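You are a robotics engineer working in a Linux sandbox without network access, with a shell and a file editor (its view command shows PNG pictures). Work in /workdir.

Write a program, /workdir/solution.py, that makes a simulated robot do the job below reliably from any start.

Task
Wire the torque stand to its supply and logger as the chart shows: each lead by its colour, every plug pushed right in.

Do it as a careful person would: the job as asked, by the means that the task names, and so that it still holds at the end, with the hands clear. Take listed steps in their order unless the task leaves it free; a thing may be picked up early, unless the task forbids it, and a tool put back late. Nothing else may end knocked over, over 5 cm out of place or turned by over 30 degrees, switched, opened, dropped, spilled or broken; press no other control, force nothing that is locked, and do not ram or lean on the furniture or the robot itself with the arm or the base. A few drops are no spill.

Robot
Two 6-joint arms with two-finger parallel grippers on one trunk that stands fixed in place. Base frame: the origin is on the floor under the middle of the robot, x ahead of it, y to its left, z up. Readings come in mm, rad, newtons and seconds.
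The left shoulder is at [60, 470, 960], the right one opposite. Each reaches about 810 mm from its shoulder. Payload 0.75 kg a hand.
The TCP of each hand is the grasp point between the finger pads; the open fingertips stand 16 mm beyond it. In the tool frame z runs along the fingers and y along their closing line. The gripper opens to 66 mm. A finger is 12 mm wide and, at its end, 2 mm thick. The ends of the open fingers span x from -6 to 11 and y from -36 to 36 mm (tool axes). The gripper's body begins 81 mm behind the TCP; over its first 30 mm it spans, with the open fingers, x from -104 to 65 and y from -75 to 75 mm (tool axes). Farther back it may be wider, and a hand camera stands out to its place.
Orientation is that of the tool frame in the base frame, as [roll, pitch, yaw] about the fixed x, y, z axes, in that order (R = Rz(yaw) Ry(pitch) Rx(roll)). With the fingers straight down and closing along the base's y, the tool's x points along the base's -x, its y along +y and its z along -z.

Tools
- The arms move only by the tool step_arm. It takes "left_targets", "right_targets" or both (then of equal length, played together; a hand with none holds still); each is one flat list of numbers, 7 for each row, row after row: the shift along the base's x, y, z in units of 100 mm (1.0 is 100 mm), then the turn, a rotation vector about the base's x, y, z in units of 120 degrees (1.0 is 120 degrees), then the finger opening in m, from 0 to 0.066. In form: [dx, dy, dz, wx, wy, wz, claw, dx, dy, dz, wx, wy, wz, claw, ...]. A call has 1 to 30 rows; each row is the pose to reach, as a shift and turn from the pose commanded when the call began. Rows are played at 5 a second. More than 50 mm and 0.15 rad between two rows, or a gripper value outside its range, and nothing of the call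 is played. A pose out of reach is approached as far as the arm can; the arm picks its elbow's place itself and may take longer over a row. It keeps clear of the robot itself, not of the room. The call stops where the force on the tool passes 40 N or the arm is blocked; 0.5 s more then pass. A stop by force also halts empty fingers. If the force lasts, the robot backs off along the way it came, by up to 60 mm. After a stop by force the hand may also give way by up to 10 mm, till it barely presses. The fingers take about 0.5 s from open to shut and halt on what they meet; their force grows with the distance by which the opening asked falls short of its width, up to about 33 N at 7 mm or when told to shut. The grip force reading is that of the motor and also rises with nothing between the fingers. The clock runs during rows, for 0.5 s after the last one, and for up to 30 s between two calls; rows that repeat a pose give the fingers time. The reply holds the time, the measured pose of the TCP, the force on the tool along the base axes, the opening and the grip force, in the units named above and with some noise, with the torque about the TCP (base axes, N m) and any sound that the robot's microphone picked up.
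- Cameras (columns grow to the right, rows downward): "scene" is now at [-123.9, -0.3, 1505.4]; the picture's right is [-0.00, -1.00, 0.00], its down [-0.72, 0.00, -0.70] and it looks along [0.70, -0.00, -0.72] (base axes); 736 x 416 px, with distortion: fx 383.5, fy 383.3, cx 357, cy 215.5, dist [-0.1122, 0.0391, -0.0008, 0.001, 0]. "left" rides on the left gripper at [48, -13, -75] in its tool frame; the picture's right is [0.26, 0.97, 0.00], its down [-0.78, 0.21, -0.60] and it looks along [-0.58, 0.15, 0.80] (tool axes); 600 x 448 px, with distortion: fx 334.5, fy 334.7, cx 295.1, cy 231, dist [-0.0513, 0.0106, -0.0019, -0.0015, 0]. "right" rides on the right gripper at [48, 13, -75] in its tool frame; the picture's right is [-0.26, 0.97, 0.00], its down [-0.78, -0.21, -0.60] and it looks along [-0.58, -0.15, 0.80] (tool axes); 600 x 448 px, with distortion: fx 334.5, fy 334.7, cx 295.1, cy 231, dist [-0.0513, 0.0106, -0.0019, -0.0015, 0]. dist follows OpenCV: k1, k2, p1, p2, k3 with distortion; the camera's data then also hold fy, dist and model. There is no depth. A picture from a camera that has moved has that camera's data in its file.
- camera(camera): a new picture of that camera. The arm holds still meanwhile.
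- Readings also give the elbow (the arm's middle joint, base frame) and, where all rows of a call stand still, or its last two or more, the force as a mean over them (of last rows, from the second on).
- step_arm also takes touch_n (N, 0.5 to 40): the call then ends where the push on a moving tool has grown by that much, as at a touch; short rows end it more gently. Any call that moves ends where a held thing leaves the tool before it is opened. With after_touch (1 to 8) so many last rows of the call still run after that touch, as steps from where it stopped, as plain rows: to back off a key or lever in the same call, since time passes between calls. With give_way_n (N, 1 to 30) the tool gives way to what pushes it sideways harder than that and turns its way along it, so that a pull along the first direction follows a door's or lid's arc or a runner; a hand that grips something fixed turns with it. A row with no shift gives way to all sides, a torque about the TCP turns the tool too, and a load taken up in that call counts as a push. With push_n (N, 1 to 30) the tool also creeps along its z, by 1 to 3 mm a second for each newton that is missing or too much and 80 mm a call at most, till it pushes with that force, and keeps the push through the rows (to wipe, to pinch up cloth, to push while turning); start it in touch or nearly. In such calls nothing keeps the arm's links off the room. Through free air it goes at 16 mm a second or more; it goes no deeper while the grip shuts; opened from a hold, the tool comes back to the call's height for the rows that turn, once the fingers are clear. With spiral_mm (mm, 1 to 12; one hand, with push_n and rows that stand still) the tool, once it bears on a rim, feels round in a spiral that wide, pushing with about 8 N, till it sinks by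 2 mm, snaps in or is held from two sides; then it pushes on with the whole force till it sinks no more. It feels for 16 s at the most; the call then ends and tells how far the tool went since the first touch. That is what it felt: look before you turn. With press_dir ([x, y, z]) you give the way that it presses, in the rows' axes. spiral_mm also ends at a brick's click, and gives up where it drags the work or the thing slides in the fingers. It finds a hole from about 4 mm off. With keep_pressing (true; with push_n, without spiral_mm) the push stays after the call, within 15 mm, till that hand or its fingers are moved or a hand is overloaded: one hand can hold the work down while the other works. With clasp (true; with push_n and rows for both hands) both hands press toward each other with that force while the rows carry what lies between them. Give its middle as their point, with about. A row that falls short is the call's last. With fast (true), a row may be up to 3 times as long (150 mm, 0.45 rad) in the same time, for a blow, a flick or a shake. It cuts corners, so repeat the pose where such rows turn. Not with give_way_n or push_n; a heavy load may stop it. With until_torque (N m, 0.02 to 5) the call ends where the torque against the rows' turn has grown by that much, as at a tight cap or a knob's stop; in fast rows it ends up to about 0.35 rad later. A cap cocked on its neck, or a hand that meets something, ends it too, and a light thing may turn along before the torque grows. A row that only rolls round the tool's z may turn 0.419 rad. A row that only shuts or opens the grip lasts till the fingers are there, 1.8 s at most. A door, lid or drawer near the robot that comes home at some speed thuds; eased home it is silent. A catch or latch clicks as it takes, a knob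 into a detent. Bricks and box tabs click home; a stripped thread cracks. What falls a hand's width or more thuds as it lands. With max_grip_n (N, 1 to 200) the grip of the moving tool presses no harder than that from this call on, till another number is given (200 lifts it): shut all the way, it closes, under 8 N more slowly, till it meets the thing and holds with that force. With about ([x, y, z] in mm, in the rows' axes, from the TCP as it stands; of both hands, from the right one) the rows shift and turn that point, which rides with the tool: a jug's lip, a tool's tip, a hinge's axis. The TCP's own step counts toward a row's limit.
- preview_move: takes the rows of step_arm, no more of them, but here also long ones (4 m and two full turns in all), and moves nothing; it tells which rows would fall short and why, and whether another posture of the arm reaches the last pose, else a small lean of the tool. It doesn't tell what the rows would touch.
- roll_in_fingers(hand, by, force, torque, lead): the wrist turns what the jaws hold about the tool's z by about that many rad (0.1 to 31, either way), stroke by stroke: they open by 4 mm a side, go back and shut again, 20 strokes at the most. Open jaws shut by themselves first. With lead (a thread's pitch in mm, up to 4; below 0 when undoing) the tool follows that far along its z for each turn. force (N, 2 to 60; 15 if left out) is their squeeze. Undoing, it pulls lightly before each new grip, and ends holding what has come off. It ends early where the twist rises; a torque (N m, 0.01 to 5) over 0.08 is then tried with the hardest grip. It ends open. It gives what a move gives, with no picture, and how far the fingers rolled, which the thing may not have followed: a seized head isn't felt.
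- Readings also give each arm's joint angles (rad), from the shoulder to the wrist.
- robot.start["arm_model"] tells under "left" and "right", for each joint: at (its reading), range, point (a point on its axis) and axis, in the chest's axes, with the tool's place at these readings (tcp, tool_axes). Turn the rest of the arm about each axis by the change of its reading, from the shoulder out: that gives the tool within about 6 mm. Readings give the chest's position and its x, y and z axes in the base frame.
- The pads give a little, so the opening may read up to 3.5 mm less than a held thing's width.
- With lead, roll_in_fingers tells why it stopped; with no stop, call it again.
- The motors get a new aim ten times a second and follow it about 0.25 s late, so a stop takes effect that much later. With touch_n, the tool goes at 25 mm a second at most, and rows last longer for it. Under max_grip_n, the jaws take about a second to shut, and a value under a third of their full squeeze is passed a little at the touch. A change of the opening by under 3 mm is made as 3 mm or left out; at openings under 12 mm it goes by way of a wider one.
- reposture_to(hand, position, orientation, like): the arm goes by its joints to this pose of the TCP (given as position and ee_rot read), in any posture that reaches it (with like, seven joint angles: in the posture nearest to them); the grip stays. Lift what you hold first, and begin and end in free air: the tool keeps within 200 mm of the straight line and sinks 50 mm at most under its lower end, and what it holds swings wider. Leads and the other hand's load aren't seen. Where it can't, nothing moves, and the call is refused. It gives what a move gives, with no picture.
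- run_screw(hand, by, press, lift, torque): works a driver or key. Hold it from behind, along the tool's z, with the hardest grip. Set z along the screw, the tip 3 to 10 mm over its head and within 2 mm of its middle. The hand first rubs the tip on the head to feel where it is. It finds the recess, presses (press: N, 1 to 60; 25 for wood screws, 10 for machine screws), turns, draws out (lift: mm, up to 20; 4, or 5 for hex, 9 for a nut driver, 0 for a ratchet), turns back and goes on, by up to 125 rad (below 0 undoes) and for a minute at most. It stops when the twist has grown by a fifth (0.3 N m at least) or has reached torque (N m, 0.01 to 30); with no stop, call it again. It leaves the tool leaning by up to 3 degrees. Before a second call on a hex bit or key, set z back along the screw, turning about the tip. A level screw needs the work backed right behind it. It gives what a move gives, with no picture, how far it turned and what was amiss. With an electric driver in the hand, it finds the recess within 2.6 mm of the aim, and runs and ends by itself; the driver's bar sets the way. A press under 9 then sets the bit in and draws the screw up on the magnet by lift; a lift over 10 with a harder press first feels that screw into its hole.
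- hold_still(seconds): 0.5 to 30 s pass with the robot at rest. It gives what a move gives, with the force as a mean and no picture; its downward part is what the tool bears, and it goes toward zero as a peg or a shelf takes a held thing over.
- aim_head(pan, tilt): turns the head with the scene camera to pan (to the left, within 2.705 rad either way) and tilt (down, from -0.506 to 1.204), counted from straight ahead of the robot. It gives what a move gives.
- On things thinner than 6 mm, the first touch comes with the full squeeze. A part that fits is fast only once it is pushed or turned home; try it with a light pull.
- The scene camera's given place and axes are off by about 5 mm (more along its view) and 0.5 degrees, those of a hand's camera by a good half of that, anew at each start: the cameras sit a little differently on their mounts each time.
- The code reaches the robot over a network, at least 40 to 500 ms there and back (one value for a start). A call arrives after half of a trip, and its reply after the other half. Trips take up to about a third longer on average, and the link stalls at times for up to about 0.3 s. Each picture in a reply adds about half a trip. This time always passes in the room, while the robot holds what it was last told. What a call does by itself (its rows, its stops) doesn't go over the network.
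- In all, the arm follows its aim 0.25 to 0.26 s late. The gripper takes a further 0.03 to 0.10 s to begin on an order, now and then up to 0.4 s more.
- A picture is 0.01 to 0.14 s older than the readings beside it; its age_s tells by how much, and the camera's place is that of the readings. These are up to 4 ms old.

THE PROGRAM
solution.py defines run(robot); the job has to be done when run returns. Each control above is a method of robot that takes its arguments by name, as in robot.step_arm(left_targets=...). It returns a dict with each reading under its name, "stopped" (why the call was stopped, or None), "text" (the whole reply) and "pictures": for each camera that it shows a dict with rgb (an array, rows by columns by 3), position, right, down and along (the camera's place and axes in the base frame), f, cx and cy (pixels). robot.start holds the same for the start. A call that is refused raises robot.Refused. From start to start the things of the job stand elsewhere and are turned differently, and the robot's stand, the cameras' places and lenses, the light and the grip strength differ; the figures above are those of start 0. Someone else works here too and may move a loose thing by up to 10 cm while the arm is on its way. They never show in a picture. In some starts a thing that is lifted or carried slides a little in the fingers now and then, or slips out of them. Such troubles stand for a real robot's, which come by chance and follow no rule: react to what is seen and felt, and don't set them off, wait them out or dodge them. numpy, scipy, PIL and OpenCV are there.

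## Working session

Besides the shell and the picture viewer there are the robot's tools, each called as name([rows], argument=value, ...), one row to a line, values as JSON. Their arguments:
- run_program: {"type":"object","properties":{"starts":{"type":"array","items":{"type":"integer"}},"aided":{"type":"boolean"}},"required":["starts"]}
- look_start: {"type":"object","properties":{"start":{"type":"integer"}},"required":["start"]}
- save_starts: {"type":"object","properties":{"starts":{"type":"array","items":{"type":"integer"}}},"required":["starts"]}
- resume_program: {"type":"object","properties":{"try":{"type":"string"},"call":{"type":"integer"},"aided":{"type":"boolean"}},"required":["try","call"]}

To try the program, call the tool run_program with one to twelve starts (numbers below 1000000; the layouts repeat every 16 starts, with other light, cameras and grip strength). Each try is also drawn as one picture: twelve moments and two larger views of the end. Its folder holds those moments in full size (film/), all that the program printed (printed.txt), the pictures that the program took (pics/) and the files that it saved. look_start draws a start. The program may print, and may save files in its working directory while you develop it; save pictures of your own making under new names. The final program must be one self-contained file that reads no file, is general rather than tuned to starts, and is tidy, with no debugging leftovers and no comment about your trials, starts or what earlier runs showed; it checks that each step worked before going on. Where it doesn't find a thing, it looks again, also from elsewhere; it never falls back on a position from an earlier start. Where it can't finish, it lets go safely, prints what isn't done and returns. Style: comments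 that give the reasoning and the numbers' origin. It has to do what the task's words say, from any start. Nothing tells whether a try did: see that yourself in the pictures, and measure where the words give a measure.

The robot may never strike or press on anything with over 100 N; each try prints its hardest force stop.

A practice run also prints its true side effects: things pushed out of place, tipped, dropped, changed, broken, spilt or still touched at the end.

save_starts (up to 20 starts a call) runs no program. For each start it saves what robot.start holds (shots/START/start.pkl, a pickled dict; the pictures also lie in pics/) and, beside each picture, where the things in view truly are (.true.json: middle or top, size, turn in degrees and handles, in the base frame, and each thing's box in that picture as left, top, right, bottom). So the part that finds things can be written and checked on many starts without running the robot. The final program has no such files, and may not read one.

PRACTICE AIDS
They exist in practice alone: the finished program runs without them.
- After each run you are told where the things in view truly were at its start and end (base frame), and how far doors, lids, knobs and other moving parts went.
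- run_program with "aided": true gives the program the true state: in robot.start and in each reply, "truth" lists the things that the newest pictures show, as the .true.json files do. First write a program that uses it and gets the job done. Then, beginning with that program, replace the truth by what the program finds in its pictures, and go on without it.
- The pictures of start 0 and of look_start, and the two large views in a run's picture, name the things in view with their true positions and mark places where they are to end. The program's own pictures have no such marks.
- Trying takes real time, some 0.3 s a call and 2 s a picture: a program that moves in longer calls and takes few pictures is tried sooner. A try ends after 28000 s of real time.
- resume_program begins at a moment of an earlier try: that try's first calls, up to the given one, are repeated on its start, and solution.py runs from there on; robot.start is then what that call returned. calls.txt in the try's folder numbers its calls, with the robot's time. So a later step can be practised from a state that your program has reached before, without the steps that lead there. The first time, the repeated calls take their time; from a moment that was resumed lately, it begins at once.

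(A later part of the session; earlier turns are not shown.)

View /workdir/tmp/a.png

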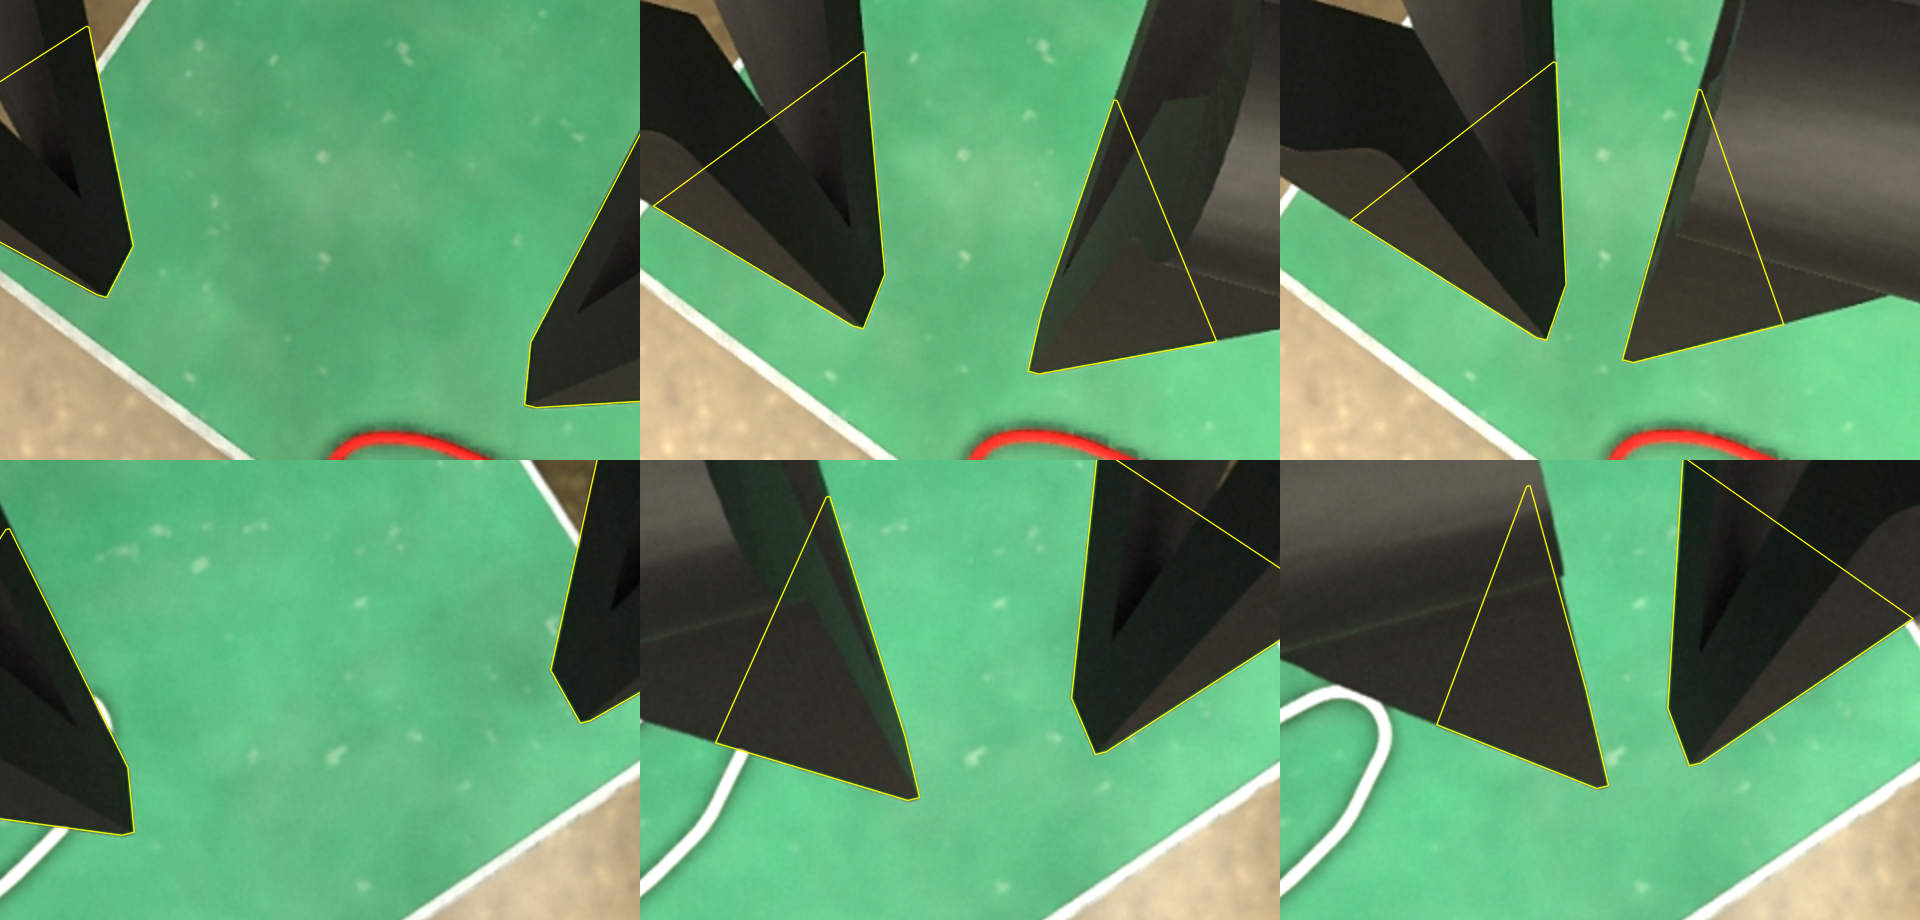

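```bash
cd /workdir && ls dev tmp runs && cat dev/base.py dev/kin.py dev/cam.py
```

```text
dev:
b1.py
b2.py
b3.py
b4.py
base.py
cam.py
e1.py
e2.py
e3.py
e4.py
e5.py
e6.py
e7.py
e8.py
f1.py
kin.py
mont.py
sil.py
t1.py
t2.py
t3.py
t4.py

runs:
002_start1
003_start0
004_start0
004_start1
004_start2
004_start3
004_start4
004_start5
004_start6
004_start7
005_start0
006_start0
007_start0
007_start16
008_start0
009_start0
009_start16
009_start32
010_start0

tmp:
D.pkl
a.png
b.png
bundle.pkl
m0.png
m1.png
m2.png
m3.png
tex.npy
import time, pickle, builtins
_out = []
def print(*a): _out.append(" ".join(str(x) for x in a))
import numpy as np, cv2
from scipy.spatial.transform import Rotation as Rot

def tool_rot(yaw, tilt):
    "fingers down, leaning forward by tilt, forward = yaw"
    return Rot.from_euler('z', yaw).as_matrix() @ Rot.from_euler('y', -tilt).as_matrix() @ np.diag([-1., 1, -1])

class Rig:
    def __init__(s, robot):
        s.robot = robot; s.r = robot.start; s.log = [('start', None, robot.start)]
        s.claw = {h: robot.start[h+'_width']/1000 for h in ('left','right')}
        s.claw = {h: min(max(v,0),0.066) for h,v in s.claw.items()}
    def call(s, name, **kw):
        t = time.time()
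        r = getattr(s.robot, name)(**kw)
        s.log.append((name, kw, r))
        if 'left_position' in r: s.r = r
        print(len(s.log)-1, name, 'real %.1f' % (time.time()-t), 't', r.get('time'), 'pics', list(r.get('pictures', {})), 'stopped', r.get('stopped'))
        return r
    def pose(s, h):
        return np.array(s.r[h+'_position']), Rot.from_euler('xyz', s.r[h+'_ee_rot']).as_matrix()
    def rows(s, h, dp, dR, claw=None, step=40., astep=0.12, n=None):
        rv = Rot.from_matrix(dR).as_rotvec()
        n = n or max(1, int(np.ceil(max(np.linalg.norm(dp)/step, np.linalg.norm(rv)/astep))))
        if claw is not None: s.claw[h] = claw
        out = []
        for i in range(1, n+1):
            out += list(np.array(dp)*i/n/100) + list(rv*i/n/np.radians(120)) + [s.claw[h]]
        return [float(v) for v in out]
    def goto(s, h, p, R, claw=None, step=40., **kw):
        p0, R0 = s.pose(h)
        r = s.call('step_arm', **{h+'_targets': s.rows(h, np.array(p)-p0, R@R0.T, claw, step)}, **kw)
        p1, R1 = s.pose(h)
        print('   err', np.round(p1-p,1), np.round(np.degrees(Rot.from_matrix(R1@R.T).as_rotvec()),1), 'F', r[h+'_ft_force'], 'w', r[h+'_width'], r[h+'_grasp_force'])
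        return r
    def shift(s, h, dp, claw=None, step=40., n=None, **kw):
        p0, R0 = s.pose(h)
        r = s.call('step_arm', **{h+'_targets': s.rows(h, np.array(dp,float), np.eye(3), claw, step, n=n)}, **kw)
        p1, R1 = s.pose(h)
        print('   asked', np.round(dp,1), 'moved', np.round(p1-p0,1), np.round(np.degrees(Rot.from_matrix(R1@R0.T).as_rotvec()),2), 'F', r[h+'_ft_force'], 'w', r[h+'_width'], r[h+'_grasp_force'])
        return r
    def save(s):
        pickle.dump(s.log, open("log.pkl", "wb")); open("out.txt","w").write("\n".join(_out)+"\n")
import numpy as np
from scipy.spatial.transform import Rotation as Rot
J6 = [0,1,3,4,5,6]
class Kin:
    def __init__(s, start, h):
        m = start['arm_model'][h]
        o = np.array(start['chest position'], float)
        s.at = np.array(m['at'])[J6]; s.pt = np.array(m['point'])[J6] + o
        a = np.array(m['axis'])[J6]; s.ax = a/np.linalg.norm(a,axis=1,keepdims=True)
        s.lim = np.array(m['range'])[J6]
        s.tcp = np.array(m['tcp']) + o
        U,_,V = np.linalg.svd(np.array(m['tool_axes']).T); s.R0 = U@V
    def fk(s, q, jac=False):
        R = np.eye(3); t = np.zeros(3); A=[]; P=[]
        Rs = Rot.from_rotvec(s.ax*(q-s.at)[:,None]).as_matrix()
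        for i in range(6):
            A.append(R@s.ax[i]); P.append(R@s.pt[i]+t)
            t = R@(s.pt[i]-Rs[i]@s.pt[i])+t; R = R@Rs[i]
        p = R@s.tcp+t; Rt = R@s.R0
        if not jac: return p, Rt
        A=np.array(A); P=np.array(P)
        return p, Rt, np.vstack([np.cross(A,p-P).T, A.T])
    def ik(s, p, R, q):
        q = np.array(q,float)
        for _ in range(50):
            p1,R1,J = s.fk(q,True)
            e = np.r_[p-p1, Rot.from_matrix(R@R1.T).as_rotvec()*200]
            if np.linalg.norm(e)<1e-3: break
            J=J.copy(); J[3:]*=200
            dq = np.linalg.solve(J.T@J+1e-2*np.eye(6), J.T@e)
            q += dq*min(1,0.3/np.abs(dq).max())
        return q
import numpy as np, cv2
class Cam:
    def __init__(s, pic):
        s.rgb = pic['rgb']; s.p = np.array(pic['position'], float)
        M = np.array([pic['right'], pic['down'], pic['along']], float).T
        U,_,V = np.linalg.svd(M); s.R = U@V
        s.K = np.array([[pic['f'],0,pic['cx']],[0,pic['fy'],pic['cy']],[0,0,1.]]); s.dist=np.array(pic['dist'],float)
    def project(s, P):
        P=np.asarray(P,float); q=(P-s.p)@s.R
        x=q[...,0]/q[...,2]; y=q[...,1]/q[...,2]; k1,k2,p1,p2,k3=s.dist; r2=x*x+y*y
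        g=1+r2*(k1+r2*(k2+r2*k3))
        return np.stack([s.K[0,0]*(x*g+2*p1*x*y+p2*(r2+2*x*x))+s.K[0,2], s.K[1,1]*(y*g+p1*(r2+2*y*y)+2*p2*x*y)+s.K[1,2]],-1)
    def ray(s, uv):
        uv=np.asarray(uv,float); n=cv2.undistortPointsIter(uv.reshape(-1,1,2),s.K,s.dist,None,None,(3,30,1e-9)).reshape(uv.shape)
        d=np.concatenate([n,np.ones(n.shape[:-1]+(1,))],-1)@s.R.T
        return d/np.linalg.norm(d,axis=-1,keepdims=True)
    def onplane(s, uv, z):
        d=s.ray(uv); return s.p+d*((z-s.p[2])/d[...,2])[...,None]
```

```bash
cd /workdir && cat dev/b1.py dev/b2.py dev/sil.py dev/f1.py
```

```text
import pickle, sys, glob; sys.path.insert(0,'dev')
from cam import *
from kin import *
from scipy import ndimage as ndi
def views(run):
    L=pickle.load(open(run+'/log.pkl','rb')); last=L[0][2]; out=[]
    for n,kw,r in L[1:]:
        if 'left_position' in r: last=r
        if n=='camera' and kw['camera']!='scene':
            h=kw['camera']; out.append(dict(h=h,cam=Cam(r['pictures'][h]),r=last,run=run))
    return L[0][2],out
def blobs(rgb):
    g=rgb.astype(np.float32).mean(2); 
    mn=rgb.astype(np.float32).min(2)
    bg=cv2.morphologyEx(cv2.GaussianBlur(g,(0,0),1),cv2.MORPH_CLOSE,cv2.getStructuringElement(cv2.MORPH_ELLIPSE,(25,25)))
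    bg=cv2.blur(bg,(5,5))
    ratio=g/(bg+1); m=(g<0.6*cv2.dilate(bg,np.ones((5,5))))
    n,lab,st,cen=cv2.connectedComponentsWithStats(m.astype(np.uint8))
    out=[]
    for i in range(1,n):
        x,y,w,h,a=st[i]
        if a<8 or a>1500 or w>70 or h>70 or x<4 or y<4 or x+w>596 or y+h>444: continue
        s=np.s_[y-4:y+h+4,x-4:x+w+4]; k=(lab[s]==i).astype(np.uint8)
        d1=cv2.dilate(k,np.ones((3,3)))>0; d3=cv2.dilate(k,np.ones((7,7)))>0
        ring=rgb[s][d3&~d1&(lab[s]==0)].astype(float)
        if len(ring)<5: continue
        c=np.median(ring,0)
        if c.min()<60 or c.min()/c.max()<0.75: continue
        wt=np.clip((0.85-ratio[s])/0.5,0,1)*d1
        yy,xx=np.mgrid[s]
        out.append(((xx*wt).sum()/wt.sum(),(yy*wt).sum()/wt.sum(),a))
    return np.array(out).reshape(-1,3)
def onx(c,uv,X=525.):
    d=c.ray(uv); return c.p+d*((X-c.p[0])/d[...,0])[...,None]
if __name__=='__main__':
    st,V=views('runs/009_start0')
    ims=[]
    for i in (10,12,28,26,44,48,57,59):
        c=V[i]['cam']; y,z=np.meshgrid(np.arange(430,-330,-.5),np.arange(865,730,-.5))
        uv=c.project(np.stack([y*0+525,y,z],-1)).astype(np.float32)
        im=cv2.remap(c.rgb,uv[...,0],uv[...,1],1)[...,::-1].copy()
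        b=blobs(c.rgb)
        for p in onx(c,b[:,:2]): cv2.circle(im,(int((430-p[1])*2),int((865-p[2])*2)),2,(0,0,255),-1)
        cv2.putText(im,str(i),(5,20),0,.7,(0,255,255),2); ims.append(im)
    cv2.imwrite('tmp/a.png',cv2.resize(np.vstack(ims),None,fx=.7,fy=.7,interpolation=cv2.INTER_AREA))
import sys; sys.path.insert(0,'dev')
from b1 import *
from scipy.optimize import least_squares
from scipy.spatial import cKDTree
from scipy.sparse import lil_matrix
np.set_printoptions(precision=2,suppress=True,linewidth=200)
V=[]
for s in (0,16,32):
    st,v=views(f'runs/009_start{s}')
    for x in v: x['s']=s
    V+=v
for v in V:
    v['b']=blobs(v['cam'].rgb); P=onx(v['cam'],v['b'][:,:2]); v['m']=np.c_[-P[:,1],P[:,2]-740]
YC=[-310,-47,215]   # -y of centres
def seed(i,holes_px,holes,lo,hi):
    # holes_px: in montage px (x, y within strip)
    m=V[i]['m']; g=np.array([[x/1.4-430,865-740-y/1.4] for x,y in holes_px])
    g=m[cKDTree(m).query(g)[1]]
    A,_=cv2.estimateAffinePartial2D(g,np.array([[h,45.] for h in holes]),method=cv2.LMEDS)
    m=m@A[:,:2].T+A[:,2]
    return m[(m[:,0]>lo)&(m[:,0]<hi)&(m[:,1]>40)&(m[:,1]<(100 if hi-lo>190 else 70))]
M=[seed(12,[(124,107),(199,110),(276,113)],[-60,0,60],-96,96),
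   np.vstack([seed(28,[(437,111),(510,114),(585,117)],[-82.5,-27.5,27.5],-110,0),seed(59,[(498,107),(575,107),(652,107)],[-27.5,27.5,82.5],0,110)]),None]
M[0]=M[0][~((M[0][:,0]<-5)&(M[0][:,1]>75))]
# logger from view 38
m=V[38]['m']; m=m[(m[:,0]>110)&(m[:,0]<320)&(m[:,1]>20)&(m[:,1]<110)]
lo=m[np.argsort(m[:,1])[:3]]; lo=lo[np.argsort(lo[:,0])]; print(lo)
A,_=cv2.estimateAffinePartial2D(lo,np.array([[-60,45.],[0,45],[60,45]]),method=cv2.LMEDS); m=m@A[:,:2].T+A[:,2]; M[2]=m[(m[:,1]<100)&~((m[:,0]<-5)&(m[:,1]>75))]
print([len(x) for x in M])
def proj(v,x,P):
    c=v['cam']; q=(P-c.p-x[:3])@Rot.from_rotvec(x[3:]/200).as_matrix()+c.p
    return c.project(q)
def P3(b,m): return np.c_[np.full(len(m),525.),-(m[:,0]+YC[b]),m[:,1]+740]
obs=[]
for vi,v in enumerate(V):
    if len(v['m'])<6: continue
    T=cKDTree(v['m'])
    for b in range(3):
        best=(0,)
        for a in np.radians(np.arange(-6,6.1,1)):
            for s in np.arange(.9,1.11,.02):
              for sh in (-.05,0,.05):
                m=(M[b]-[0,60])@(s*np.array([[np.cos(a),np.sin(a)],[-np.sin(a)+sh,np.cos(a)]]))+[YC[b],60]
                d=(v['m'][:,None]-m[None]).reshape(-1,2); d=d[np.abs(d).max(1)<28]
                if len(d)<7: continue
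                D=(np.maximum(0,1-((d[:,None]-d[None])**2).sum(2)/6)).sum(1); k=D.argmax()
                if D[k]>best[0]: best=(D[k],m+d[k])
        if best[0]<5.5: continue
        d,j=T.query(best[1]); ok=d<2
        x=np.zeros(6)
        for it in range(3):
            x=least_squares(lambda x:np.r_[(proj(v,x,P3(b,M[b][ok]))-v['b'][j[ok],:2]).ravel(),x/30],x,loss='soft_l1').x
            d,j=cKDTree(v['b'][:,:2]).query(proj(v,x,P3(b,M[b]))); ok=d<3
        if ok.sum()>=9: obs.append(dict(v=vi,b=b,x=x,i=np.where(ok)[0],uv=v['b'][j[ok],:2]))
print(len(obs))
for b in range(3):
    O=[o for o in obs if o['b']==b]; n=len(M[b]); H=[[-60,0,60],[-82.5,-27.5,27.5,82.5],[-60,0,60]][b]
    hi=cKDTree(M[b]).query([[h,45] for h in H])[1]
    def f(z):
        m=z[:2*n].reshape(n,2); r=[(proj(V[o['v']],z[2*n+6*k:2*n+6*k+6],P3(b,m[o['i']]))-o['uv']).ravel() for k,o in enumerate(O)]
        return np.r_[np.concatenate(r),30*(m[hi[[0,-1]]]-[[H[0],45],[H[-1],45]]).ravel()]
    z=np.r_[M[b].ravel(),np.concatenate([o['x'] for o in O])]
    S=lil_matrix((len(f(z)),len(z))); S[:,:2*n]=1; r0=0
    for k,o in enumerate(O): S[r0:r0+2*len(o['i']),2*n+6*k:2*n+6*k+6]=1; r0+=2*len(o['i'])
    from scipy.optimize._numdiff import approx_derivative
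    for it in range(15):
        r=f(z); J=approx_derivative(f,z,method='2-point',abs_step=1e-4,sparsity=S).toarray(); w=1/np.sqrt(1+(r/.4)**2); w[-4:]=1
        z=z-np.linalg.solve((J*w[:,None]**2).T@J+1e-4*np.eye(len(z)),(J*w[:,None]**2).T@r)
    r=f(z); M[b]=z[:2*n].reshape(n,2); print(b,len(O),'med',np.median(np.abs(r)),'holes',M[b][hi].ravel())
    for k,o in enumerate(O): o['x']=z[2*n+6*k:2*n+6*k+6]
pickle.dump((M,obs),open('tmp/bundle.pkl','wb'))
ims=[]
for b in range(3):
    u,w=np.meshgrid(np.arange(-125,125,.2)+.1,np.arange(120,-10,-.2)-.1); stack=[]
    for o in [o for o in obs if o['b']==b and V[o['v']]['s']==0]:
        v=V[o['v']]; uv=proj(v,o['x'],P3(b,np.c_[u.ravel(),w.ravel()])).reshape(u.shape+(2,)).astype(np.float32)
        g=v['cam'].rgb.astype(np.float32); dark=cv2.morphologyEx((g.max(2)<45).astype(np.uint8),cv2.MORPH_OPEN,np.ones((13,13)))
        n_,lab=cv2.connectedComponents(dark); f_=np.isin(lab,np.setdiff1d(np.r_[lab[200:,0],lab[200:,-1],lab[-1]],[0]))
        g[cv2.dilate(f_.astype(np.uint8),np.ones((21,21)))>0]=np.nan
        stack.append(cv2.remap(g.mean(2),uv[...,0],uv[...,1],1,borderValue=np.nan))
        stack[-1]/=np.nanpercentile(stack[-1][150:550,200:1050],70)
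    ims.append(np.nan_to_num(np.nanmedian(stack,0)))
np.save('tmp/tex.npy',np.array(ims)); cv2.imwrite('tmp/a.png',np.vstack(ims)*220)
import sys; sys.path.insert(0,'dev')
from b1 import *
from scipy.optimize import least_squares
def outline(pieces, project, used, gap=3.):
    "returns list of (piece, i, j, t) silhouette samples and outward normals"
    uv=[project(p).astype(np.float32) for p in pieces]; hulls=[cv2.convexHull(u,returnPoints=False).ravel() for u in uv]
    out=[];N=[]
    for k in used:
        h=hulls[k]; c=uv[k][h].mean(0)
        for i,j in zip(h,np.roll(h,-1)):
            d=uv[k][j]-uv[k][i]; L=np.linalg.norm(d); n=int(min(L,200)/gap)
            if n<1: continue
            nr=np.array([d[1],-d[0]])/L; nr*=np.sign(nr@(uv[k][i]-c))
            for t in (np.arange(n)+.5)/n:
                p=project(pieces[k][i]*(1-t)+pieces[k][j]*t)
                if any(cv2.pointPolygonTest(uv[m][hulls[m]],(float(p[0]),float(p[1])),True)>-2 for m in range(len(pieces)) if m!=k): continue
                out.append((k,i,j,t)); N.append(nr)
    return np.array(out),np.array(N)
def pts(pieces,S):
    off=np.cumsum([0]+[len(p) for p in pieces]); A=np.vstack(pieces); k=S[:,0].astype(int)
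    return A[off[k]+S[:,1].astype(int)]*(1-S[:,3:])+A[off[k]+S[:,2].astype(int)]*S[:,3:]
def edges(rgb,uv,N,reach):
    s=np.arange(-reach-3,reach+3.01,.5); P=(uv[:,None]+s[None,:,None]*N[:,None]).astype(np.float32)
    pr=cv2.remap(rgb.astype(np.float32),P[...,0],P[...,1],cv2.INTER_LINEAR,borderValue=(np.nan,)*3)
    g=np.linalg.norm(pr[:,8:]-pr[:,:-8],axis=2); g=np.nan_to_num(g)[:,2:-2]; k=g.argmax(1)+6
    idx=k[:,None]+np.arange(-6,7); w=pr[np.arange(len(uv))[:,None],idx]
    fg=w[:,:2].mean(1); bg=w[:,-2:].mean(1); d=fg-bg
    a=((w-bg[:,None])*d[:,None]).sum(2)/(d*d).sum(1)[:,None]
    pos=s[k]+(a[:,2:-2].sum(1)-4.5)*.5
    return pos,fg,bg
def green(c): return (c[...,1]-np.maximum(c[...,0],c[...,2]))/(c.sum(-1)/3+10)
import sys; sys.path.insert(0,'dev')
from sil import *
np.set_printoptions(precision=2,suppress=True,linewidth=200)
st,V=views('runs/010_start0'); V=V[:12]
for v in V:
    h=v['h']; r=v['r']; c=v['cam']; Rt=Rot.from_euler('xyz',r[h+'_ee_rot']).as_matrix()
    c.p=Rt.T@(c.p-r[h+'_position']); c.R=Rt.T@c.R; v['w']=r[h+'_width']; v['k']=int(h=='right')
print(V[0]['cam'].p,V[1]['cam'].p,[v['w'] for v in V])
ZB=-20
def finger(g,w,s):
    b,t,A,B,T1,T2,y0,y1=g
    P=np.array([[-6,y1,16],[b,y1,16],[-6,t,16],[b,t,16],[-A,y0,ZB],[B,y0,ZB],[-A,T1,ZB],[B,T2,ZB]],float)
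    P[:,1]=s*(P[:,1]+w/2); return P
z=np.r_[6,2,14,14,14,14,0,0, -1,0,-5, 1,3,4, np.zeros(6)]
def pj(v,z):
    k=v['k']; R=Rot.from_rotvec(z[14+3*k:17+3*k]/100).as_matrix(); c=v['cam']
    return lambda P:c.project((P-c.p-z[8+3*k:11+3*k])@R+c.p)
for reach in (25,15,10,6,4,3,2,2):
    E=[]
    for v in V:
        F=[finger(z[:8],v['w'],s) for s in (1,-1)]; S,N=outline(F,pj(v,z),(0,1)); P=pts(F,S); uv=pj(v,z)(P)
        pos,fg,bg=edges(v['cam'].rgb,uv,N,reach); ok=(P[:,2]>-12)&(green(bg)>.15)&(fg.max(1)<60)&np.isfinite(pos)
        E.append((S[ok],N[ok],(uv+pos[:,None]*N)[ok]))
    def f(z): return np.concatenate([((pj(v,z)(pts([finger(z[:8],v['w'],s) for s in (1,-1)],S))-u)*N).sum(1) for v,(S,N,u) in zip(V,E)]+[z[14:]/.5,[z[6]*2,z[7]*2]])
    z=least_squares(f,z,loss='cauchy',f_scale=max(.3,reach/8)).x; r=f(z); print(len(r),np.median(np.abs(r)).round(2),z)
ims=[]
for v in [V[i] for i in (0,1,6,7,10,11)]:
    im=cv2.resize(np.clip(v['cam'].rgb[...,::-1]*1.6,0,255).astype(np.uint8),None,fx=2,fy=2)
    for s in (1,-1):
        u=pj(v,z)(finger(z[:8],v['w'],s)).astype(np.float32); cv2.polylines(im,[np.int32((cv2.convexHull(u)*2+.5)*16)],True,(0,255,255),1,16,4)
    ims.append(im[200:660,280:920][::-1,::-1])
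cv2.imwrite('tmp/a.png',np.vstack([np.hstack(ims[0::2]),np.hstack(ims[1::2])]))
```

View /workdir/start0/pics/000_scene.png

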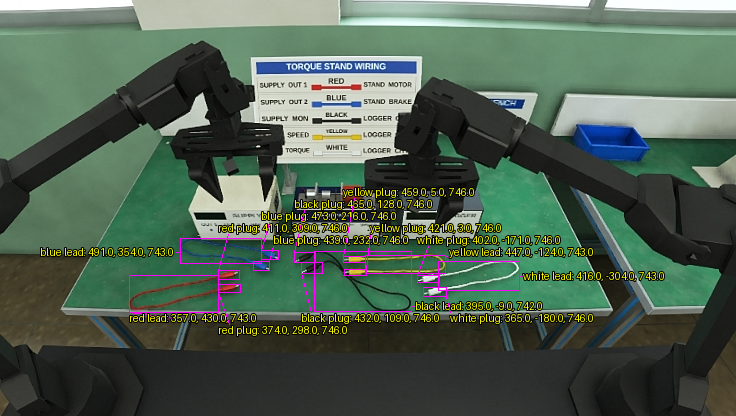

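```bash
cd /workdir && cat dev/mont.py dev/e2.py dev/b3.py dev/b4.py; ls runs/004_start0/pics runs/005_start0/pics runs/006_start0/pics; cat dev/e3.py
```

```text
import sys, glob, cv2, numpy as np
# mont.py out cols scale files...
out, cols, sc = sys.argv[1], int(sys.argv[2]), float(sys.argv[3])
ims=[]
for f in sys.argv[4:]:
    im=cv2.imread(f)
    if f.endswith(('_left.png','_right.png')): im=im[::-1,::-1].copy()
    im=cv2.resize(im,None,fx=sc,fy=sc,interpolation=cv2.INTER_AREA if sc<1 else cv2.INTER_CUBIC)
    cv2.putText(im,'/'.join(f.split('/')[1::2])[:-4],(3,12),0,0.4,(0,255,255),1)
    ims.append(im)
h=max(i.shape[0] for i in ims); w=max(i.shape[1] for i in ims)
rows=(len(ims)+cols-1)//cols
M=np.zeros((rows*h,cols*w,3),np.uint8)
for k,i in enumerate(ims): M[k//cols*h:k//cols*h+i.shape[0],k%cols*w:k%cols*w+i.shape[1]]=i
cv2.imwrite(out,M)
def run(robot):
    g = Rig(robot)
    try:
        g.goto('left', [250, 480, 1080], tool_rot(0, 0))
        g.goto('right', [250, -480, 1080], tool_rot(0, 0))
        g.call('aim_head', pan=0., tilt=0.85)
        g.call('camera', camera='scene')
    finally:
        g.save()
import sys; sys.path.insert(0,'dev')
from b1 import *
from scipy.optimize import least_squares
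np.set_printoptions(precision=1,suppress=True,linewidth=200)
V=[];ST={}
for s in (0,16,32):
    st,v=views(f'runs/009_start{s}'); ST[s]=st
    for x in v: x['s']=s
    V+=v
M,obs=pickle.load(open('tmp/bundle.pkl','rb'))
YC=[-310,-47,215]
D=[]
for o in obs:
    if len(o['i'])<11: continue
    v=V[o['v']]; c=v['cam']; h=v['h']; r=v['r']
    # camera pose in box frame (origin: panel centre at hole height)
    p=c.p+o['x'][:3]-[525,-YC[o['b']],785]; R=Rot.from_rotvec(o['x'][3:]/200).as_matrix()@c.R
    K=Kin(ST[v['s']],h); Rt=Rot.from_euler('xyz',r[h+'_ee_rot']).as_matrix(); pt=np.array(r[h+'_position'])
    q=K.ik(pt,Rt,np.array(r[h+'_joint angles'])[J6]); _,_,J=K.fk(q,True)
    qp=np.array(V[o['v']-1]['r'][h+'_joint angles'])[J6]
    D.append(dict(s=v['s'],h=h,b=o['b'],p=p,R=R,pt=pt,Rt=Rt,cp=Rt.T@(c.p-pt),cR=Rt.T@c.R,q=q,J=J,K=K,dir=np.sign(q-qp),v=o['v']))
pickle.dump(D,open('tmp/D.pkl','wb'))
for d in D:
    if d['s']==0 or (d['s']==16 and d['h']=='left'):
        R=d['R']@d['cR'].T; p=d['p']+[525,-YC[d['b']],781]-R@d['cp']
        print(d['s'],d['h'][0],d['b'],'dp',p-d['pt'],'rot base',np.degrees(Rot.from_matrix(R@d['Rt'].T).as_rotvec()),'tool',np.degrees(Rot.from_matrix(d['Rt'].T@R).as_rotvec()),'q',d['q'],d['dir'].astype(int))
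import sys,pickle; sys.path.insert(0,'dev')
from kin import *
from scipy.optimize import least_squares
np.set_printoptions(precision=1,suppress=True,linewidth=200)
D=pickle.load(open('tmp/D.pkl','rb')); YC=[-310,-47,215]
G=sorted({(d['s'],d['h']) for d in D})
def grav(d):
    # gravity moment shape: unit mass near the gripper
    J=d['J']; off=d['Rt']@[0,0,-110]
    return -(J[2]+np.cross(J[3:].T,off)[:,2])/400
def run(terms,show=False):
    n=dict(joint=6,cam=6,base=6,tool=6,grav=6,back=6,gs=6); sz=sum(n[t] for t in terms)
    prior=dict(joint=[40]*6,cam=[3]*3+[5]*3,base=[10]*3+[40]*3,tool=[10]*3+[40]*3,grav=[30]*6,back=[10]*6,gs=[20]*6)
    def f(z,raw=False):
        out=[]
        for d in D:
            k=G.index((d['s'],d['h'])); x=z[10+k*sz:10+(k+1)*sz]; P={t:np.zeros(6) for t in n}
            for i,t in enumerate(terms): P[t]=x[6*i:6*i+6]
            g=grav(d)
            p,R=d['K'].fk(d['q']+(P['joint']+P['grav']*g+P['back']*d['dir']+P['gs']*np.tanh(g*20))/1000)
            o=d['K'].pt[1]; B=Rot.from_rotvec(P['base'][3:]/1000).as_matrix(); p=o+B@(p-o)+P['base'][:3]; R=B@R
            p=p+R@P['tool'][:3]; R=R@Rot.from_rotvec(P['tool'][3:]/1000).as_matrix()
            cp=p+R@(d['cp']+P['cam'][:3]); cR=R@Rot.from_rotvec(P['cam'][3:]/1000).as_matrix()@d['cR']
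            b=z[3*d['b']:3*d['b']+3]; Rb=Rot.from_euler('z',b[2]/1000).as_matrix()
            tp=Rb@d['p']+[525+b[0],-YC[d['b']]+b[1],781+z[9]]; tR=Rb@d['R']
            lever=np.array([0,0,90.])
            out.append(np.r_[cp+cR@lever-tp-tR@lever,Rot.from_matrix(cR@tR.T).as_rotvec()*200])
        if raw: return np.array(out)
        return np.r_[np.ravel(out),z[10:]/np.tile(np.concatenate([prior[t] for t in terms]),len(G))*.5,z[:10]/50]
    z=np.zeros(10+sz*len(G))
    from scipy.optimize._numdiff import approx_derivative
    J=approx_derivative(f,z,method='2-point',abs_step=1e-3)
    for it in range(6): z=z-np.linalg.lstsq(J,f(z),rcond=None)[0]
    r=f(z,True); print(terms,'rms mm',r[:,:3].std(0).round(2).tolist(),'deg',np.degrees(r[:,3:].std(0)/200).round(2).tolist(),'boxes',z[:10])
    if show:
        for k,g in enumerate(G): print(g,*z[10+k*sz:10+(k+1)*sz].reshape(-1,6))
run(['tool']); run(['base','cam']); run(['joint','cam'],1); run(['joint','cam','back']);run(['joint','cam','grav']); run(['joint','base','cam'],1); run(['joint','base','cam','grav','back'],1)
runs/004_start0/pics:
000_left.json
000_left.png
000_right.json
000_right.png
000_scene.json
000_scene.png
005_scene.json
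005_scene.png

runs/005_start0/pics:
000_left.json
000_left.png
000_right.json
000_right.png
000_scene.json
000_scene.png
004_left.json
004_left.png
007_left.json
007_left.png
010_left.json
010_left.png
013_left.json
013_left.png
015_left.json
015_left.png
017_left.json
017_left.png
020_left.json
020_left.png
021_scene.json
021_scene.png
023_right.json
023_right.png

runs/006_start0/pics:
022_scene.json
022_scene.png
024_left.json
024_left.png
026_left.json
026_left.png
028_left.json
028_left.png
030_left.json
030_left.png
033_left.json
033_left.png
035_right.json
035_right.png
038_left.json
038_left.png
039_right.json
039_right.png
041_left.json
041_left.png
042_right.json
042_right.png
044_left.json
044_left.png
047_left.json
047_left.png
048_right.json
048_right.png
def plugs(r):
    return [(t['name'], t['centre'], t['yaw'], t['tilt']) for t in r.get('truth', []) if 'plug' in t['name']]
def run(robot):
    g = Rig(robot)
    try:
        g.goto('right', [250, -480, 1080], tool_rot(0, 0))
        c = np.array([374, 298, 746.]); yaw = np.radians(-74); u = np.array([np.cos(yaw), np.sin(yaw), 0])
        R = tool_rot(yaw, 0.4)
        body = c + u*2
        g.goto('left', body + [0,0,150], R, claw=0.034)
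        g.call('camera', camera='left')
        g.goto('left', body + [0,0,60], R)
        g.goto('left', body + [0,0,60], R)
        g.call('camera', camera='left')
        g.goto('left', body + [0,0,25], R)
        g.goto('left', body + [0,0,25], R)
        g.call('camera', camera='left')
        g.shift('left', [0,0,-35], n=7, touch_n=4); print(g.r['text'])
        g.call('camera', camera='left')
        g.shift('left', [0,0,0], claw=0., n=2); print(g.r['text'])
        g.call('camera', camera='left')
        g.shift('left', [0,0,60])
        r = g.call('camera', camera='left'); print(plugs(r))
        g.goto('left', [470, 330, 790], tool_rot(0, 0.4))
        r = g.call('camera', camera='left'); print(plugs(r))
        r = g.call('camera', camera='scene'); print(plugs(r))
        g.goto('right', [440, 90, 800], tool_rot(1.3, 0.9))
        r = g.call('camera', camera='right'); print(plugs(r))
    finally:
        g.save()
```

```bash
cd /workdir && python3 dev/mont.py tmp/a.png 2 1 $(for i in 0 1 2 3 4 5; do ls runs/004_start$i/pics/*scene.png | tail -1; done)
```

```text
(no output)
```

View /workdir/tmp/a.png

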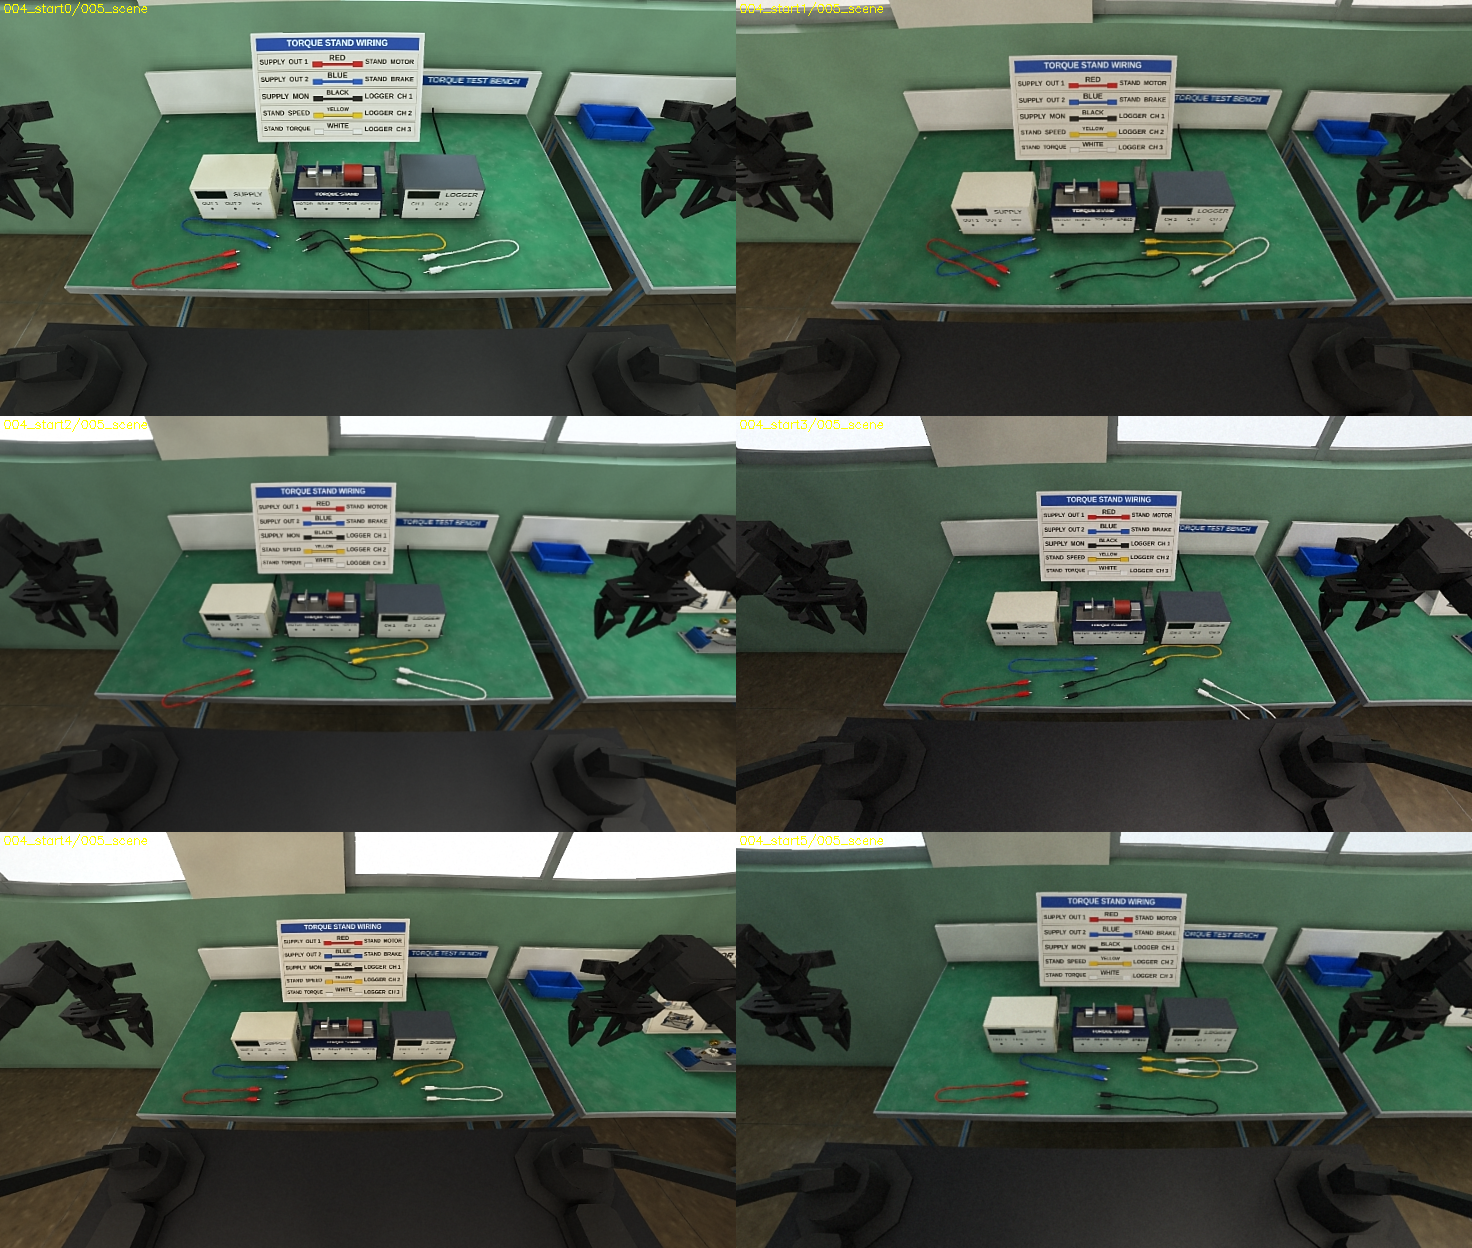

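```bash
cd /workdir && python3 dev/mont.py tmp/a.png 3 0.9 runs/005_start0/pics/0{07,10,13,15,17,20}_left.png runs/006_start0/pics/0{26,30}_left.png runs/006_start0/pics/035_right.png; cat dev/e5.py | head -60; cat dev/e6.py dev/e7.py
```

```text
def run(robot):
    g = Rig(robot)
    rng = np.random.default_rng(0)
    try:
        K = {h: Kin(robot.start, h) for h in ('left','right')}
        for h, p in (('left', [420, 300, 830]), ('right', [420, -200, 830])):
            R = tool_rot(0, 0.7)
            g.goto(h, p, R)
            g.call('reposture_to', hand=h, position=p, orientation=list(Rot.from_matrix(R).as_euler('xyz')))
        cmd = {h: (np.array(p,float), tool_rot(0, 0.7)) for h, p in (('left', [420, 300, 830]), ('right', [420, -200, 830]))}
        q0 = {h: K[h].ik(*cmd[h], np.array(g.r[h+'_joint angles'])[J6]) for h in K}
        def to(dq):
            kw = {}
            for h in K:
                p, R = K[h].fk(q0[h]+dq)
                row = g.rows(h, p-cmd[h][0], R@cmd[h][1].T)
                kw[h+'_targets'] = row; cmd[h] = (p, R)
            n = max(len(v) for v in kw.values())//7 + 2
            for k in kw: kw[k] = kw[k] + kw[k][-7:]*(n-len(kw[k])//7)
            r = g.call('step_arm', **kw); r['qc'] = {h: q0[h]+dq for h in K}
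        tri = np.r_[np.arange(0,6), np.arange(6,-6,-1), np.arange(-6,1)]/6.
        for a in tri:
            to(a*np.array([0.02,0.02,0.02,0.06,0.04,0.06]))
            g.call('camera', camera='left'); g.call('camera', camera='right')
        for j in range(6):
            for a in (1,-1,0):
                dq = np.zeros(6); dq[j] = a*[0.04,0.04,0.04,0.12,0.08,0.12][j]
                to(dq); g.call('camera', camera='left'); g.call('camera', camera='right')
    finally:
        g.save()
def run(robot):
    g = Rig(robot)
    try:
        h = 'left'; K = Kin(robot.start, h)
        p = [480, 300, 810]; R = tool_rot(0, 0.4)
        g.goto(h, p, R)
        g.call('reposture_to', hand=h, position=p, orientation=list(Rot.from_matrix(R).as_euler('xyz')))
        cmd = [np.array(p,float), R]
        q0 = K.ik(*cmd, np.array(g.r[h+'_joint angles'])[J6])
        def to(dq):
            p, R = K.fk(q0+dq)
            row = g.rows(h, p-cmd[0], R@cmd[1].T); cmd[:] = p, R
            r = g.call('step_arm', left_targets=row+row[-7:]*3); r['qc'] = {h: q0+dq}
        for i in range(4): to(np.zeros(6))
        tri = np.r_[np.arange(1,6), np.arange(6,-6,-1), np.arange(-6,1)]/6.
        for j in range(6):
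            for a in tri:
                dq = np.zeros(6); dq[j] = a*[0.015,0.036,0.02,0.036,0.02,0.036][j]
                to(dq)
    finally:
        g.save()
def run(robot):
    g = Rig(robot)
    rng = np.random.default_rng(1)
    try:
        g.goto('left', [300, 420, 1000], tool_rot(0, 0.4)); g.goto('right', [300, -420, 1000], tool_rot(0, 0.4))
        for h, ys in (('left', np.linspace(380, 20, 30)), ('right', np.linspace(-280, 20, 30))):
            K = Kin(robot.start, h); sg = 1 if h=='left' else -1
            for i, y in enumerate(ys):
                while True:
                    tilt = rng.uniform(0.2, 1.2); yaw = rng.uniform(-0.6, 0.6) * (i%3==0); d = rng.uniform(50, 140)
                    R = tool_rot(yaw, tilt); p = np.array([525-d, y - d*np.tan(yaw), 790 + (1.3-tilt)*rng.uniform(0,50)])
                    q = K.ik(p, R, np.array(g.r[h+'_joint angles'])[J6])
                    if np.linalg.norm(K.fk(q)[0]-p) < 1 and np.all(q>K.lim[:,0]+.1) and np.all(q<K.lim[:,1]-.1) and q[4] > 0.25 and abs(q[3])<1.9: break
                g.goto(h, p, R); g.call('camera', camera=h)
            g.goto(h, [380, sg*200, 900], tool_rot(0, 0.4))
            g.goto(h, [300, sg*420, 1000], tool_rot(0, 0.4))
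    finally:
        g.save()
```

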